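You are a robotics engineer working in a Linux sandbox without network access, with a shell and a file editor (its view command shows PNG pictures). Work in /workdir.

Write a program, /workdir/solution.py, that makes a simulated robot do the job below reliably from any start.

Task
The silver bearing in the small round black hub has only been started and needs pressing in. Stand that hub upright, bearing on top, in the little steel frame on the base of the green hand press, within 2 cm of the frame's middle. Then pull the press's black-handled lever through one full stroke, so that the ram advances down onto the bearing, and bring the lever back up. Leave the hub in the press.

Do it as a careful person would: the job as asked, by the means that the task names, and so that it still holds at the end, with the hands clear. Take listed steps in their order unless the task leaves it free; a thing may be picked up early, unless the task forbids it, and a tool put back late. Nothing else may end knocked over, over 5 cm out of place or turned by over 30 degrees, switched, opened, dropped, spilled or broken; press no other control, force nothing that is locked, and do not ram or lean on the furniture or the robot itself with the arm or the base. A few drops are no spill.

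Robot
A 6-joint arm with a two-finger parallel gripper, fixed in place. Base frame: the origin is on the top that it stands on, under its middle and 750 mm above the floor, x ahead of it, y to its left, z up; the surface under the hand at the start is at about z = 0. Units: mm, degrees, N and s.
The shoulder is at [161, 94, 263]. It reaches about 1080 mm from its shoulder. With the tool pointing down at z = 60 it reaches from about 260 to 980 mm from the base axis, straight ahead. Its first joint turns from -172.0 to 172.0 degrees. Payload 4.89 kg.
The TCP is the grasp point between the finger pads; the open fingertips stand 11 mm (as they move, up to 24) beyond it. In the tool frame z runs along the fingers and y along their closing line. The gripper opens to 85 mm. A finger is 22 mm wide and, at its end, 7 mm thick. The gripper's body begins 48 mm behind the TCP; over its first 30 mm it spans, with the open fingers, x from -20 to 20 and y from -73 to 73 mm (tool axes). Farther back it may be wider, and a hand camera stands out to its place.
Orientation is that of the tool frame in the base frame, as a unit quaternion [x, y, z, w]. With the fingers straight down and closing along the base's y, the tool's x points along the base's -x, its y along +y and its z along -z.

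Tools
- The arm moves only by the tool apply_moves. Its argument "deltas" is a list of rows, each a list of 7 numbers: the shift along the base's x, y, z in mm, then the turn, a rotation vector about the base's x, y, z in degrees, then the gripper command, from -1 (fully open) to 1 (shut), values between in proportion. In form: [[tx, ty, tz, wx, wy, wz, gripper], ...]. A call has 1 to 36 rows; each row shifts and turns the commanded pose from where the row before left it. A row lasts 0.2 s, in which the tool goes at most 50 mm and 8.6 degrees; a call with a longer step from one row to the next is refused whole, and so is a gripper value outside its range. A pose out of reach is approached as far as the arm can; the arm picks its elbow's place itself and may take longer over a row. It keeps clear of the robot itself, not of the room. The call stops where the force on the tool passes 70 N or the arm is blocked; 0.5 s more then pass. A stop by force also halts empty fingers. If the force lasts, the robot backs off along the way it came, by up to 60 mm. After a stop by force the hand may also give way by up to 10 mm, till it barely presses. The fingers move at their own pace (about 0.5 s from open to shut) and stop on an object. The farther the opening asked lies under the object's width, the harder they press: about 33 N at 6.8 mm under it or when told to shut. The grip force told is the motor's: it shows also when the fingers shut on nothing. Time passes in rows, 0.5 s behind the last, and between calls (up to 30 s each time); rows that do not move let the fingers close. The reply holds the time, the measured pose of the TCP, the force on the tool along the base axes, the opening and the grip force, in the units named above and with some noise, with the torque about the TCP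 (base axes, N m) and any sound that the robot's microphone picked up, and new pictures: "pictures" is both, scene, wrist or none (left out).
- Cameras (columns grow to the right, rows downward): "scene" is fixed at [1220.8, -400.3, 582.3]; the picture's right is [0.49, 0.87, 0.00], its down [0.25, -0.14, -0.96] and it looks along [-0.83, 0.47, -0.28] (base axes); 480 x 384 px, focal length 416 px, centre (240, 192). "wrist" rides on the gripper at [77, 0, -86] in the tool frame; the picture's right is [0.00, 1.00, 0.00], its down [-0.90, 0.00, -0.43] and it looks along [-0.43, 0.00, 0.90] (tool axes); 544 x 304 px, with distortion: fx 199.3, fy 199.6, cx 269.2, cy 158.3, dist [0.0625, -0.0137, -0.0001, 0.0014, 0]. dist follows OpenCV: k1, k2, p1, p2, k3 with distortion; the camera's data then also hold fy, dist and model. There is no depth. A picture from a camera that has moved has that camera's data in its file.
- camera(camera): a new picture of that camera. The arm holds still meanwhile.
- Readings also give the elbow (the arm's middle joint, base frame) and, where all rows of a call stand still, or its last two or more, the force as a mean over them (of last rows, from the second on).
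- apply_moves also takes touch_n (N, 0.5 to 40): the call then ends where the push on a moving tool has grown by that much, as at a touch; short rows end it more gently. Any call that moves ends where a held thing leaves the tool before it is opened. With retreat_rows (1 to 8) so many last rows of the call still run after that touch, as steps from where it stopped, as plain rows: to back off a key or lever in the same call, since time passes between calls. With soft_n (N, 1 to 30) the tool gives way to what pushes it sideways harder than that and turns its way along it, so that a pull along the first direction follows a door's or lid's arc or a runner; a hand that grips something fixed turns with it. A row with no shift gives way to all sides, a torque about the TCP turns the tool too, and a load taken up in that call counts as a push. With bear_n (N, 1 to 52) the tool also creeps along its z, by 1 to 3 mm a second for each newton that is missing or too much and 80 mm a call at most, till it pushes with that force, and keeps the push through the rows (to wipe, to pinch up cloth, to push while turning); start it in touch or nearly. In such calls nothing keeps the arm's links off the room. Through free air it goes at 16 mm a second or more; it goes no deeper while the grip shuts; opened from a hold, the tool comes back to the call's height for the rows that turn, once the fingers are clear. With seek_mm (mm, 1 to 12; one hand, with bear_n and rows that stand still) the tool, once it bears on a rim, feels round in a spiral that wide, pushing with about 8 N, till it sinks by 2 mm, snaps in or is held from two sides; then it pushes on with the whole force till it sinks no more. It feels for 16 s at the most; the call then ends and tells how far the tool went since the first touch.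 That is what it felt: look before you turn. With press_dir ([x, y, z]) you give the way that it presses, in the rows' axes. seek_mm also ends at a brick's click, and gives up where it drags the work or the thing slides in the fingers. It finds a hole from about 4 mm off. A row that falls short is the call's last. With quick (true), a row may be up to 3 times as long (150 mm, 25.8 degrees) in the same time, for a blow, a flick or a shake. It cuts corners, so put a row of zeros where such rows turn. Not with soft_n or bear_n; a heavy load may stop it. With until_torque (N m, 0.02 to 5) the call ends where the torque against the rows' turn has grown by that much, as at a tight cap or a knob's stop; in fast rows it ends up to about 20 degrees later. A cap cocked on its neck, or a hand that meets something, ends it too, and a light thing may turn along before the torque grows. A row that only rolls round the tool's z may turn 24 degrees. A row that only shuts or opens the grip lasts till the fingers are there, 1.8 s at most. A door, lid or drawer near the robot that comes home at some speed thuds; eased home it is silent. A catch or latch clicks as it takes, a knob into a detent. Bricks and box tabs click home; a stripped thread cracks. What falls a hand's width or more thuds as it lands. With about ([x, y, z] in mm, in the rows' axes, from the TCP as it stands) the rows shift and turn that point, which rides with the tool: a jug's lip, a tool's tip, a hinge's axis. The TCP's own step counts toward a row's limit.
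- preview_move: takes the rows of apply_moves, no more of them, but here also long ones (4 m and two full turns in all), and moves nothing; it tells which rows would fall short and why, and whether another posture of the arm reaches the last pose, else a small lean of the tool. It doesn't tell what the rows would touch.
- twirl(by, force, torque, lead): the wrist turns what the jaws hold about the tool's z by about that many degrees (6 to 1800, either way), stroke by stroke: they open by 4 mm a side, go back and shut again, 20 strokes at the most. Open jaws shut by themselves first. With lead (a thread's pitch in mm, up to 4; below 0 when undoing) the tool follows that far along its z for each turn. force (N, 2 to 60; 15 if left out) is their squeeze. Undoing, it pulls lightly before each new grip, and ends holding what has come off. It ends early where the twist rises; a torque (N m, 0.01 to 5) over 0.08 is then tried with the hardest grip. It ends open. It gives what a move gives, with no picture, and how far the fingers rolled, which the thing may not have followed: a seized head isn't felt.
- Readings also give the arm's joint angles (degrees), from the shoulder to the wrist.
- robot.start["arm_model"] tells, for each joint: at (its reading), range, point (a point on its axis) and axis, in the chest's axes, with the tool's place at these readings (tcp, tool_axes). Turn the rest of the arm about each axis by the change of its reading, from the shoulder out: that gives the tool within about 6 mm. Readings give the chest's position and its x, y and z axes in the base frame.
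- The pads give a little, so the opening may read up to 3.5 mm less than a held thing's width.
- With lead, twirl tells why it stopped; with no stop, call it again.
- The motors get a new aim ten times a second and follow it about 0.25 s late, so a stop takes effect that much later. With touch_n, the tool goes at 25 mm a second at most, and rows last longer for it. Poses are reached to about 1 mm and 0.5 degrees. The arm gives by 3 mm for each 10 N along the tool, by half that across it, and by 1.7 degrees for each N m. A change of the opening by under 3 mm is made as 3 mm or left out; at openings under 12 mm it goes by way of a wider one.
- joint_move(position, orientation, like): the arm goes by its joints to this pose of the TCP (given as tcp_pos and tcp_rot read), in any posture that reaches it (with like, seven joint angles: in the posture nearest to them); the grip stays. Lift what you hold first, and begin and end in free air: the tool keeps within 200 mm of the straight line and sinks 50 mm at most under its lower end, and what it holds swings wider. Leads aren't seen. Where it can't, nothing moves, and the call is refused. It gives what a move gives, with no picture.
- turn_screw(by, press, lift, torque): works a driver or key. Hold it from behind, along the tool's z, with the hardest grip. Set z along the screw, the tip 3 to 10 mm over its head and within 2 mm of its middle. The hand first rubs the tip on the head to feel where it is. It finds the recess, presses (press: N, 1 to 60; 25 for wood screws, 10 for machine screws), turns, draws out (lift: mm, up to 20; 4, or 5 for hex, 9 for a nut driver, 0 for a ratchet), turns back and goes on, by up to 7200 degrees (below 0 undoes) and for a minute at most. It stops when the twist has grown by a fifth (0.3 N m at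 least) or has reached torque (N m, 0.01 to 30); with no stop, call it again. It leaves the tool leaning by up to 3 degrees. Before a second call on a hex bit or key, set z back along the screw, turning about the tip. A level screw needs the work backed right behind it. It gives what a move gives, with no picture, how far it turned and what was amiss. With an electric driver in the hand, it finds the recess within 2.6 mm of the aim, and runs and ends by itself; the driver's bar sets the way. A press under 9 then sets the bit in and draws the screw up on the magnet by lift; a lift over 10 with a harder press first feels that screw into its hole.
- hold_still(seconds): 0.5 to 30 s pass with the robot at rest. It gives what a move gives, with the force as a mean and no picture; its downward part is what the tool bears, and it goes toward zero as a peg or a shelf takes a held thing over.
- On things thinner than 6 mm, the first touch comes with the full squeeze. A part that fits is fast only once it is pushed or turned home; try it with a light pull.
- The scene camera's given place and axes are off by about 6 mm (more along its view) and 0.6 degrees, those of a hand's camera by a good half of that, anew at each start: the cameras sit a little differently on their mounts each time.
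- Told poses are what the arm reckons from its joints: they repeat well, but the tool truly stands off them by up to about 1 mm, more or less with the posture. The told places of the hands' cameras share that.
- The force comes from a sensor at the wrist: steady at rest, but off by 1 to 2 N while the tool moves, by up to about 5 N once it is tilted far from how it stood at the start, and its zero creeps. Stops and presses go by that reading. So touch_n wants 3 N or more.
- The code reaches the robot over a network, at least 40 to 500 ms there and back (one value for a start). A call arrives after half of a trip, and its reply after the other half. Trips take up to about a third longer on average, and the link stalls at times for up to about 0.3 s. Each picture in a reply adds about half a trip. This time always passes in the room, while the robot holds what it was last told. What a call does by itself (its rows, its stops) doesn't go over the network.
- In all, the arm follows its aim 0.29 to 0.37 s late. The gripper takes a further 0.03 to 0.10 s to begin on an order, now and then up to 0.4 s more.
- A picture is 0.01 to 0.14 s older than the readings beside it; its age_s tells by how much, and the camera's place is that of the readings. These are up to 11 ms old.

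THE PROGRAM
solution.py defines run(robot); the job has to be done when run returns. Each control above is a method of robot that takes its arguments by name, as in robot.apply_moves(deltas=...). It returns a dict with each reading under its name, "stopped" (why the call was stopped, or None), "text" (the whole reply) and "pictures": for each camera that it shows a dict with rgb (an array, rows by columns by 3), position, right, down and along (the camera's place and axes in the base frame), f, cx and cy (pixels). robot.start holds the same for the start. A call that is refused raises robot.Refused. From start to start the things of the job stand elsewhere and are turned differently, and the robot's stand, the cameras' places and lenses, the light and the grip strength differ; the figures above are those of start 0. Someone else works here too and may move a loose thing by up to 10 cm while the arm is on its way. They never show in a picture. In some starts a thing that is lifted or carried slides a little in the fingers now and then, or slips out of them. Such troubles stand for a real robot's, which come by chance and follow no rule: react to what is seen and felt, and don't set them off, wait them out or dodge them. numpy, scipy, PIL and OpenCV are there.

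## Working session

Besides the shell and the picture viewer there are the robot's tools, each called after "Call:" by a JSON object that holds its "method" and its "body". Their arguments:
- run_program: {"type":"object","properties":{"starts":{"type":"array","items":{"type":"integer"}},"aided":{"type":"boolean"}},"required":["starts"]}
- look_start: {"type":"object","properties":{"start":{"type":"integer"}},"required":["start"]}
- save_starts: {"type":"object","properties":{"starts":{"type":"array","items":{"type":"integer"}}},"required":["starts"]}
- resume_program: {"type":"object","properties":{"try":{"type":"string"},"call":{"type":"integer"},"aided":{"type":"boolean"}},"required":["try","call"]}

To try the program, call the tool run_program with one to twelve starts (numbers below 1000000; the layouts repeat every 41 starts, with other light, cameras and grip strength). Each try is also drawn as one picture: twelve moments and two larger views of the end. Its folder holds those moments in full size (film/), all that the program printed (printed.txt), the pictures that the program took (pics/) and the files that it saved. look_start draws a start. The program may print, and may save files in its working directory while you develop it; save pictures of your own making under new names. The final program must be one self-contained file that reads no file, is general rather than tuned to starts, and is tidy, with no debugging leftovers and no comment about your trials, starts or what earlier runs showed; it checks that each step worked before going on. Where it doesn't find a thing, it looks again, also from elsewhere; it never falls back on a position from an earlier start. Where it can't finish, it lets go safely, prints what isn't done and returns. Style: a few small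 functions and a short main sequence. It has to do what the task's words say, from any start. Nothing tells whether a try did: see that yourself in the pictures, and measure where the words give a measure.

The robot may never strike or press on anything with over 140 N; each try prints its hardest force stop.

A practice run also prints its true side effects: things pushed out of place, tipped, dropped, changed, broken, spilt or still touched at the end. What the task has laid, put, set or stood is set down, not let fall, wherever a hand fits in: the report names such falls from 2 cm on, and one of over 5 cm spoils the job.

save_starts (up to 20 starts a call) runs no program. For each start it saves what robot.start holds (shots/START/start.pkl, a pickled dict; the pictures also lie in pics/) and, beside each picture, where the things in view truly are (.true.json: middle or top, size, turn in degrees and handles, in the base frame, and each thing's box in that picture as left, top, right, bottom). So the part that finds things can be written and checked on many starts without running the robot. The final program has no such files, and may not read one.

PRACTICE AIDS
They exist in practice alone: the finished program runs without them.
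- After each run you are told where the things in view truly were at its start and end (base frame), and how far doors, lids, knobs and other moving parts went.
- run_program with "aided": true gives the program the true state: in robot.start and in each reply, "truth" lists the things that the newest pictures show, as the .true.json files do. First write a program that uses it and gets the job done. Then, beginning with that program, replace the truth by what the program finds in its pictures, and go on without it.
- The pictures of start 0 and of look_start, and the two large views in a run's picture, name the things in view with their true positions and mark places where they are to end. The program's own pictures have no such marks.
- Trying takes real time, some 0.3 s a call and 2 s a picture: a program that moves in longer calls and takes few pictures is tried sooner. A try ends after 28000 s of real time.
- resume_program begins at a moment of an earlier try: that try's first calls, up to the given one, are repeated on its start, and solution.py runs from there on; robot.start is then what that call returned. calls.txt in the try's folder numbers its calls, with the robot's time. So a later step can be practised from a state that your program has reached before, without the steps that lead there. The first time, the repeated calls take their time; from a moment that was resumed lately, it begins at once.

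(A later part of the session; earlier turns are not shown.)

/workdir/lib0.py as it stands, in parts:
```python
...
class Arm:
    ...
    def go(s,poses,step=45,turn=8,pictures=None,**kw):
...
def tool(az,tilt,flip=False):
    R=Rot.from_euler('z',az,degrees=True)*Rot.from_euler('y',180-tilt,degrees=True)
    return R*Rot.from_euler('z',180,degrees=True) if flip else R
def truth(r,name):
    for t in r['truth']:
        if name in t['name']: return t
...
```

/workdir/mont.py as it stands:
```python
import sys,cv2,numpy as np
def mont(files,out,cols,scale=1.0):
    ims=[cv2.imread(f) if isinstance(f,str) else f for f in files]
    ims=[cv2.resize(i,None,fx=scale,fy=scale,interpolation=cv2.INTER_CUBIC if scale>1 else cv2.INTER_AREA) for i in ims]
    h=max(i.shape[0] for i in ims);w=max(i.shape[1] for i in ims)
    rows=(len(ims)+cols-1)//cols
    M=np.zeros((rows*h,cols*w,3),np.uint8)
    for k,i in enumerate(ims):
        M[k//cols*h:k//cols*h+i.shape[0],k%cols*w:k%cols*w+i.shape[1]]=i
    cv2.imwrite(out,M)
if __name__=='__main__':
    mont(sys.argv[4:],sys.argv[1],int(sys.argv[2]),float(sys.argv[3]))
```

Call:
{"method": "run_program", "body": {"starts": [1], "aided": true}}

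```text
start 1: the program ran to its end; ended at 105 s after 37 calls; force stops 0; side effects: none; picture: runs/005_start1/film.png
truly, at the start (base frame, mm): red-dot spindle hub middle [338.0, -399.0, 11.0], turned 83.0 degrees; press anvil top [500.0, -370.0, 25.0], turned -90.0 degrees; press lever middle [567.0, -410.0, 326.0], turned to -0.0 degrees (shut 0.0, open 110.0)
truly, at the end (base frame, mm): red-dot spindle hub middle [500.0, -371.0, 36.0], turned 26.0 degrees; press anvil top [500.0, -370.0, 25.0], turned -90.0 degrees; press lever middle [567.0, -410.0, 326.0], turned to -0.0 degrees (shut 0.0, open 110.0); press ram middle [500.0, -370.0, 165.0], slid to 0.0 (shut 0.0, open 50.0); lid middle [486.0, -485.0, 41.0], turned -90.0 degrees; red-dot hub bearing middle [500.0, -371.0, 43.0], slid to 6.6 (shut 0.0, open 7.0)
truly, parts that move: press lever turns from 0 (shut) to 110 (open) degrees: -0 at the start, -0 to 99.9 on the way, -0 at the end; press ram slides from 0 (shut) to 50 (open) mm: 0 at the start, 0 to 43.6 on the way, 0 at the end; red-dot hub bearing slides from 0 (shut) to 7 (open) mm: 0 at the start, 0 to 6.6 on the way, 6.6 at the end; colour dial turns from 0 (shut) to 200 (open) degrees: 0 at the start, 0 to 0 on the way, 0 at the end; curing box drawer slides from 0 (shut) to 170 (open) mm: 0 at the start, 0 to 0 on the way, 0 at the end
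6] 24.2 29.7 ([500.0, -371.0, 36.0], 0) -0.0
q10 68.0 [543.9, -410.2, 387.7] [-46.5, 28.7, 0.0, 60.8, 74.2, 105.6, 135.5] [2.1, 2.0, 2.9] 24.2 30.3 ([500.0, -371.0, 36.0], 0) 9.7
q30 70.8 [466.9, -409.8, 379.3] [-58.0, 10.8, 0.0, 87.6, 97.4, 91.5, 122.2] [1.3, 2.8, 1.2] 24.2 30.1 ([500.0, -371.0, 36.0], 0) 30.0
q50 73.8 [399.1, -409.8, 346.1] [-73.1, -0.4, 0.0, 108.3, 113.2, 72.9, 107.6] [1.4, 3.3, 2.8] 24.2 29.7 ([500.0, -371.0, 36.0], 0) 49.7
q70 76.7 [346.2, -409.3, 291.4] [-89.6, -3.1, 0.0, 124.7, 121.9, 52.0, 90.5] [2.8, 5.1, 2.1] 24.2 29.7 ([500.0, -371.0, 36.0], 0) 69.5
q76 78.7 [333.3, -409.7, 270.2] [-94.1, -1.5, 0.0, 128.6, 123.1, 46.1, 84.2] [6.0, 5.6, 1.1] 24.2 29.5 ([500.0, -371.0, 36.0], 0) 76.0
q80 80.3 [326.8, -409.3, 257.3] [-96.6, 0.1, 0.0, 130.6, 123.4, 42.5, 80.2] [3.9, 9.6, 2.6] 24.2 29.6 ([500.0, -371.0, 36.0], 0) 79.7
q83 81.9 [322.7, -409.3, 246.4] [-98.6, 1.8, 0.0, 132.0, 122.9, 39.5, 76.4] [1.6, 13.1, 4.0] 24.2 29.6 ([500.0, -371.0, 36.0], 0) 82.7
q86 83.6 [319.7, -409.5, 237.6] [-100.0, 3.4, 0.0, 133.0, 122.6, 37.1, 73.1] [6.0, 16.3, 9.8] 24.2 30.0 ([500.0, -371.0, 36.0], 0) 85.1
q89 85.2 [315.7, -409.2, 225.4] [-101.6, 5.7, 0.0, 134.0, 122.2, 34.8, 69.1] [6.3, 15.4, 10.3] 24.2 29.2 ([500.0, -371.0, 36.0], 0) 88.4
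q92 86.8 [312.9, -409.0, 213.7] [-102.9, 8.0, 0.0, 134.8, 121.8, 32.7, 65.5] [5.2, 21.8, 11.6] 24.2 29.5 ([500.0, -371.0, 36.0], 0) 91.6
q94 88.2 [311.5, -409.3, 206.2] [-103.7, 9.8, 0.0, 135.2, 121.1, 31.1, 62.7] [5.7, 22.0, 10.1] 24.2 30.1 ([500.0, -371.0, 36.0], 0) 93.6
q96 89.7 [310.3, -409.1, 197.8] [-104.6, 11.9, 0.0, 135.4, 119.6, 29.3, 59.0] [5.8, 26.2, 11.1] 24.2 29.9 ([500.0, -371.0, 36.0], 0) 95.7
q98 91.1 [309.4, -409.1, 190.9] [-105.1, 13.6, 0.0, 135.4, 118.6, 28.3, 56.5] [5.4, 30.7, 11.7] 24.2 29.2 ([500.0, -371.0, 36.0], 0) 97.6
q100 92.6 [308.7, -409.1, 183.2] [-105.7, 15.7, 0.0, 135.3, 116.9, 26.7, 52.8] [6.4, 32.7, 12.6] 24.2 29.6 ([500.0, -371.0, 36.0], 0) 99.6
q102 94.0 [308.5, -409.1, 179.8] [-106.3, 17.4, 0.0, 134.7, 112.9, 25.0, 48.2] [5.0, 37.5, 29.7] 23.8 29.7 ([500.0, -371.0, 36.0], 0) 99.9
up 99.3 [575.5, -410.3, 383.8] [-42.2, 40.4, 0.0, 43.4, 58.0, 112.3, 141.2] [-16.8, 32.2, 15.0] 23.8 28.6 ([500.0, -371.0, 36.0], 0) -0.0
grip 102.2 [575.5, -410.2, 383.8] [-42.2, 40.3, 0.0, 43.5, 58.1, 112.4, 141.2] [-0.3, -0.4, -1.7] 60.5 0.0 ([500.0, -371.0, 36.0], 0) -0.0
end 104.9 [403.2, -418.8, 462.9] [-65.0, 3.9, 0.0, 83.7, 88.6, 89.8, 116.5] [0.5, 0.4, -0.1] 60.5 0.1 ([500.0, -371.0, 36.0], 0) -0.0
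```

```bash
cd /workdir; head -19 runs/005_start1/printed.txt; head -20 runs/005_start1/calls.txt | cut -c1-200; ls runs/005_start1/pics/*wrist.png | head -20 | tr '\n' ' '; python3 - <<'E'
from dev import *
w=sorted(glob.glob('runs/005_start1/pics/*wrist.png'));s=sorted(glob.glob('runs/005_start1/pics/*scene.png'))
mont([w[i] for i in (1,2,6,8,9,10,11,14,16)]+[s[i] for i in (8,11,-4)],'tmp/a.jpg',3,1.1)
E
```

```text
a 3.3 [300.2, -370.2, 399.6] [-74.8, -9.5, 0.0, 105.5, 96.1, 89.9, 15.3] [0.2, -0.1, 0.4] 85.0 0.1 ([338.0, -399.0, 11.0], 0) -0.0
over 6.7 [338.6, -398.7, 113.0] [-71.3, 17.9, 0.0, 125.0, 142.8, 89.6, 108.5] [0.2, 0.7, 0.2] 44.1 0.0 ([338.0, -399.0, 11.0], 0) -0.0
grip 11.3 [338.6, -399.6, 33.7] [-71.0, 29.4, 0.0, 126.5, 155.8, 90.2, 109.3] [-0.1, 0.7, 1.0] 30.8 29.7 ([338.0, -400.0, 11.0], 0) -0.0
STOPPED stopped in row 5: the held thing left the tool; the commanded pose is now the measured one
carry 13.3 [340.1, -424.0, 82.1] [-71.8, 24.1, 0.0, 122.5, 146.8, 90.2, 108.2] [0.3, 0.7, -0.1] 0.0 23.5 ([338.0, -400.0, 11.0], 0) -0.0
set 28.3 [352.8, -539.2, 31.4] [-74.0, 39.4, 0.0, 105.0, 144.6, 90.2, 105.9] [0.4, 1.0, 0.9] 0.0 23.3 ([338.0, -400.0, 11.0], 0) -0.0
grip 30.1 [352.9, -539.2, 31.4] [-74.0, 39.4, 0.0, 105.0, 144.6, 90.2, 105.9] [0.3, 0.9, 0.6] 44.1 0.2 ([338.0, -400.0, 11.0], 0) -0.0
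over2 33.8 [329.0, -410.2, 91.9] [-89.8, 37.0, 0.0, 103.9, 90.7, 56.6, 24.3] [3.0, 0.0, 2.6] 44.1 0.0 ([338.0, -400.0, 11.0], 0) -0.0
down2 37.5 [329.1, -410.3, 31.4] [-89.6, 44.1, 0.0, 103.5, 96.9, 56.9, 24.3] [2.8, 0.8, 2.7] 44.1 0.1 ([338.0, -400.0, 11.0], 0) -0.0
grip 39.8 [329.0, -410.5, 31.2] [-89.6, 44.2, 0.0, 103.3, 96.6, 56.8, 24.1] [2.4, 1.0, 2.7] 30.8 29.8 ([338.0, -400.0, 11.0], 0) -0.0
front 43.0 [416.3, -369.6, 86.2] [-87.4, 37.8, 0.0, 139.8, 181.6, 32.0, 94.7] [2.0, 0.0, 1.2] 30.8 30.3 ([431.0, -370.0, 66.0], 0) -0.0
above 47.4 [486.1, -370.0, 72.1] [-77.3, 45.8, 0.0, 132.6, 197.7, 34.2, 112.9] [2.1, 0.0, 1.3] 30.8 30.1 ([500.0, -371.0, 51.0], 0) -0.0
STOPPED stopped in row 10: the force on the tool changed by as much as was asked; the commanded pose now lies on the row's line, as far along as the tool got
set 50.6 [486.0, -370.0, 56.6] [-77.3, 48.7, 0.0, 131.8, 199.9, 34.1, 112.9] [2.8, -0.3, 3.2] 30.8 29.5 ([501.0, -371.0, 36.0], 0) -0.0
grip 52.3 [486.1, -370.0, 56.6] [-77.2, 48.3, 0.0, 131.8, 199.1, 34.4, 112.9] [3.0, 0.2, 2.3] 44.5 0.0 ([500.0, -371.0, 36.0], 0) -0.0
back 57.1 [300.3, -410.4, 300.0] [-92.2, -6.3, 0.0, 122.7, 115.5, 59.8, 87.6] [1.1, 0.2, 0.6] 44.5 0.1 ([500.0, -371.0, 36.0], 0) -0.0
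overlever 61.0 [600.5, -409.7, 458.5] [-41.3, 53.1, 0.0, 8.3, 35.8, 110.5, 143.5] [0.7, -0.6, -1.9] 60.5 0.0 ([500.0, -371.0, 36.0], 0) -0.0
grip 65.9 [581.4, -410.2, 381.9] [-42.3, 40.6, 0.0, 43.1, 58.8, 111.0, 142.3] [-0.2, -0.2, -1.6] 24.2 29.7 ([500.0, -371.0, 36.0], 0) -0.0
q10 68.0 [543.9, -410.2, 387.7] [-46.5, 28.7, 0.0, 60.8, 74.2, 105.6, 135.5] [2.1, 2.0, 2.9] 24.2 30.3 ([500.0, -371.0, 36.0], 0) 9.7
1 3.3 s apply_moves
2 6.7 s apply_moves
3 9.2 s apply_moves
4 11.3 s apply_moves
5 13.3 s apply_moves
6 21.7 s apply_moves
7 28.3 s apply_moves
8 30.1 s apply_moves
9 33.8 s apply_moves
10 37.5 s apply_moves
11 39.8 s apply_moves
12 43.0 s apply_moves
13 47.4 s apply_moves
14 50.6 s apply_moves
15 52.3 s apply_moves
16 57.1 s apply_moves
17 61.0 s apply_moves
18 63.4 s apply_moves
19 65.9 s apply_moves
20 68.0 s apply_moves
runs/005_start1/pics/000_wrist.png runs/005_start1/pics/002_wrist.png runs/005_start1/pics/004_wrist.png runs/005_start1/pics/005_wrist.png runs/005_start1/pics/008_wrist.png runs/005_start1/pics/009_wrist.png runs/005_start1/pics/010_wrist.png runs/005_start1/pics/011_wrist.png runs/005_start1/pics/012_wrist.png runs/005_start1/pics/013_wrist.png runs/005_start1/pics/014_wrist.png runs/005_start1/pics/015_wrist.png runs/005_start1/pics/016_wrist.png runs/005_start1/pics/017_wrist.png runs/005_start1/pics/018_wrist.png runs/005_start1/pics/019_wrist.png runs/005_start1/pics/020_wrist.png runs/005_start1/pics/021_wrist.png runs/005_start1/pics/022_wrist.png runs/005_start1/pics/023_wrist.png 
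```

View /workdir/tmp/a.jpg

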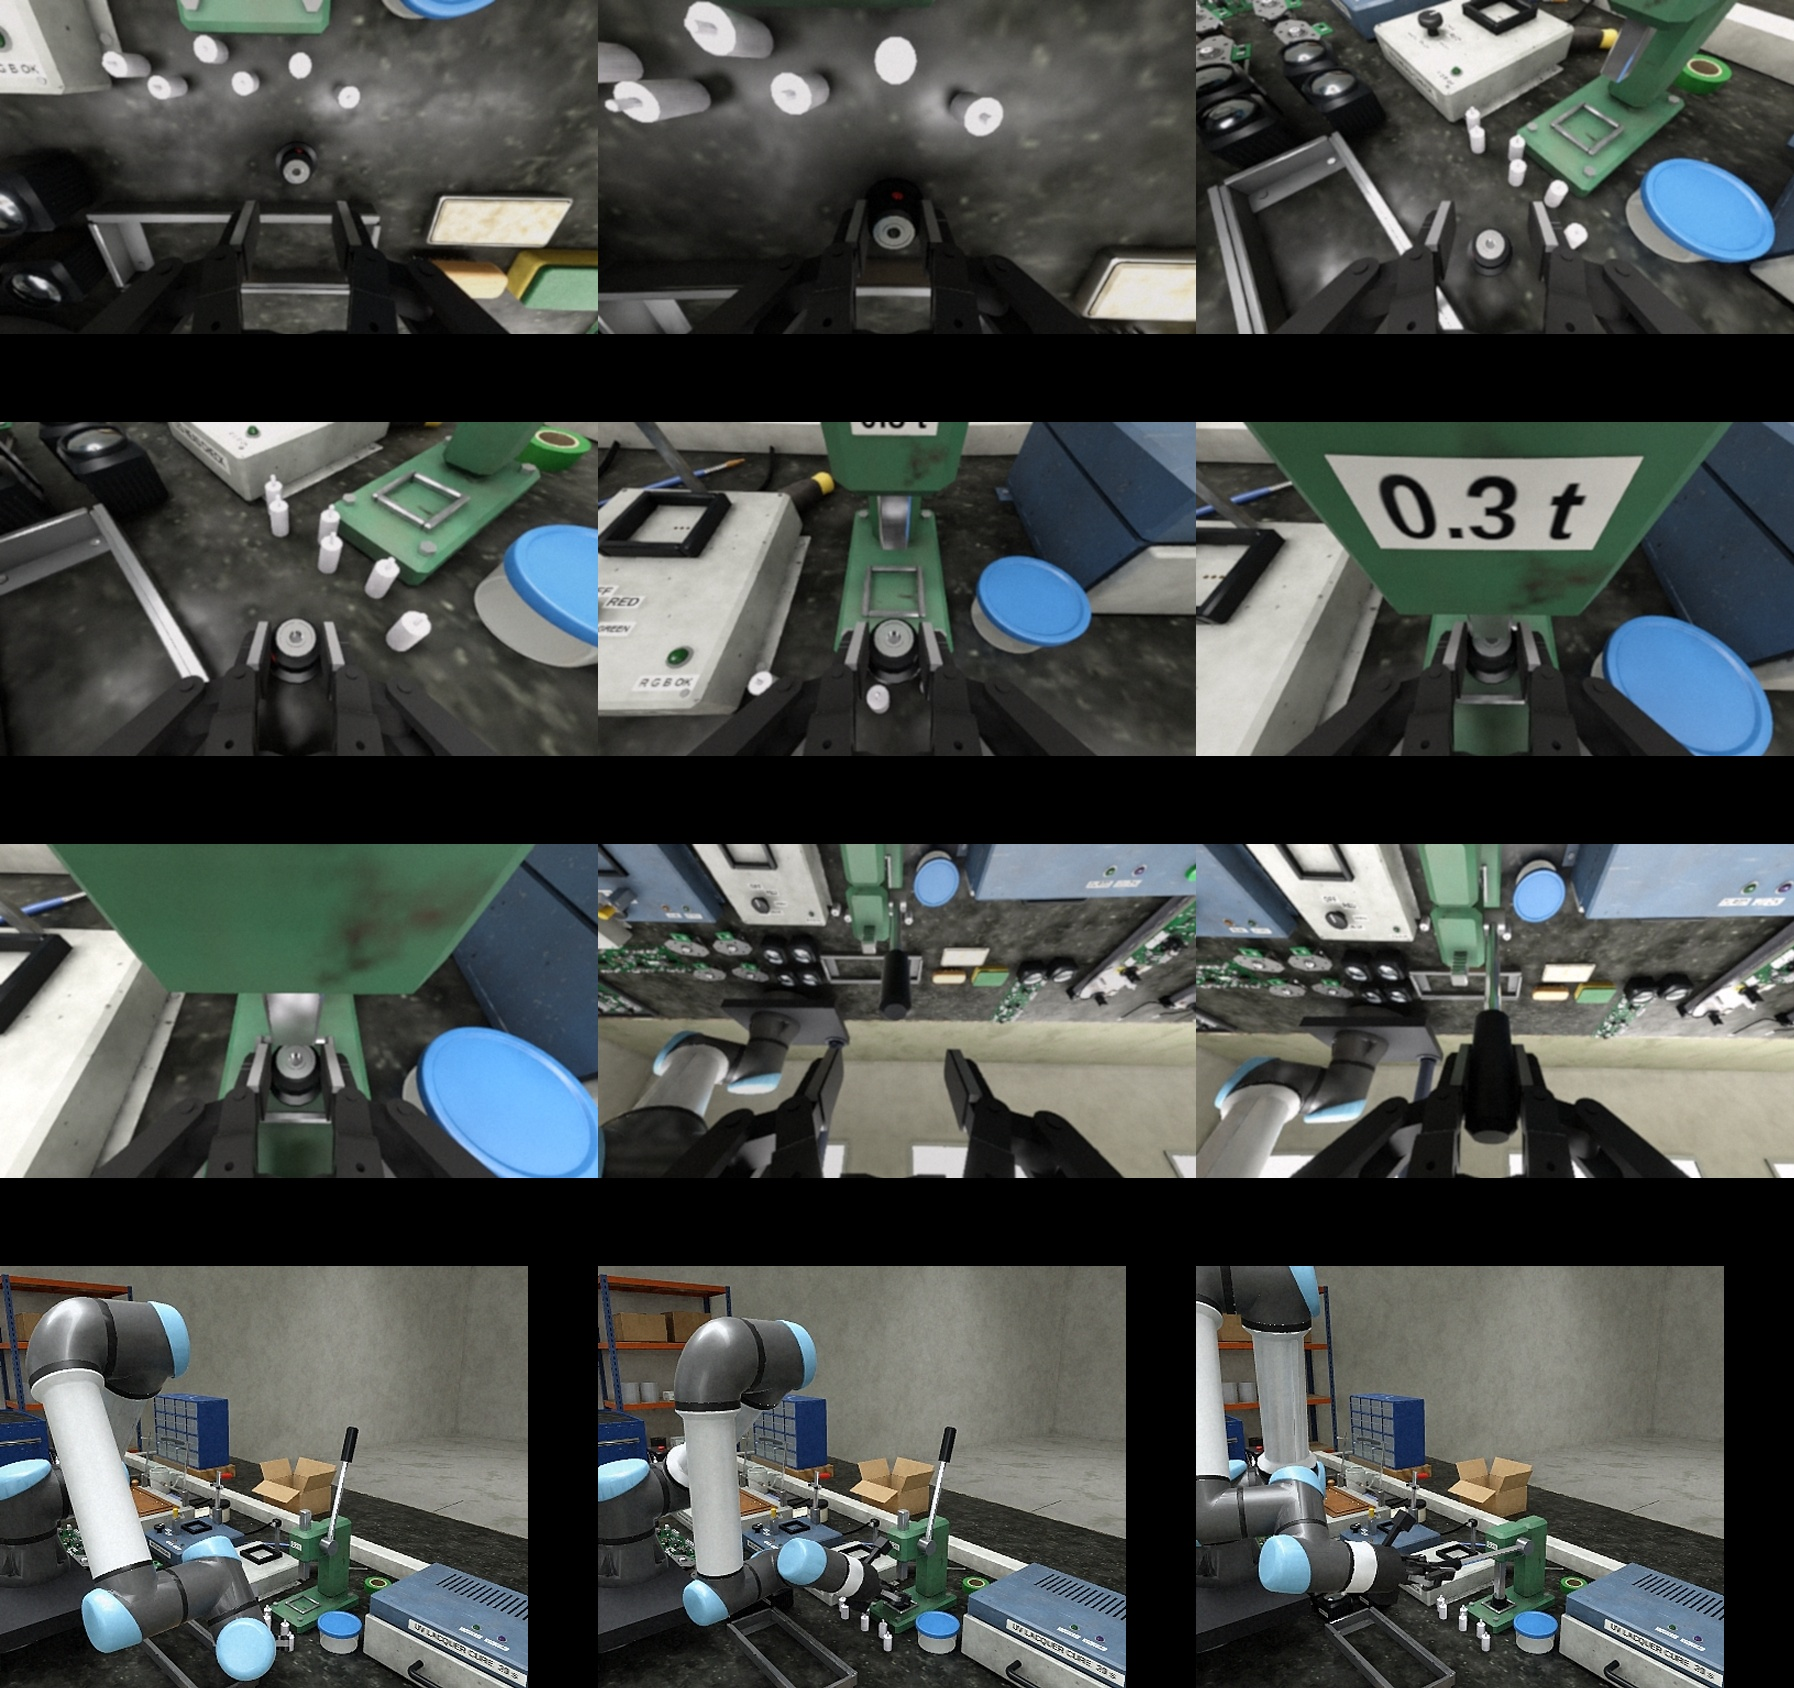

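```bash
cd /workdir; cat lib0.py > solution.py; cat >> solution.py <<'E'
def run(robot):
    a=Arm(robot)
    an=truth(robot.start,'anvil'); A=np.array(an['top']); yaw=an['yaw']+90
    H=np.array(truth(robot.start,'hub')['centre']); H[2]=0
    Z=Rot.from_euler('z',yaw,degrees=True)
    P=lambda u,v,z: np.array([A[0],A[1],0])+Z.apply([u,v,z])
    def cam(c,az,tilt):
        R=tool(yaw+az,tilt,True)
        return P(*c)-R.apply([77,0,-86]),R
    def shot(v,pic='wrist'):
        r=a.go([v],pictures=pic)
        if pic:
            h=truth(r,'spindle')
            print(r['time_s'],np.round(np.array(r['tcp_pos'])-v[0],1),r['joint angles'],h and h['centre'])
    shot(cam((-220,0,600),170,0),None)
    shot(cam((-220,0,480),170,-10))
    shot(cam((-170,0,260),170,-20))
    shot(cam((-150,-80,330),110,15),None)
    shot(cam((-90,-140,260),55,50))
    shot(cam((-120,0,210),0,52))
    shot(cam((-100,100,280),-35,42))
    for u,vs,t in ((-70,(200,80,-60,-200),15),(-200,(-200,-60,80,200),20),(-330,(150,50,-60,-200),25)):
        for v in vs: shot(cam((u,v,390),20 if v>100 else 0,t))
    import json
    json.dump(a.last['truth'],open('truth.json','w'))
E
```

```text
(no output)
```

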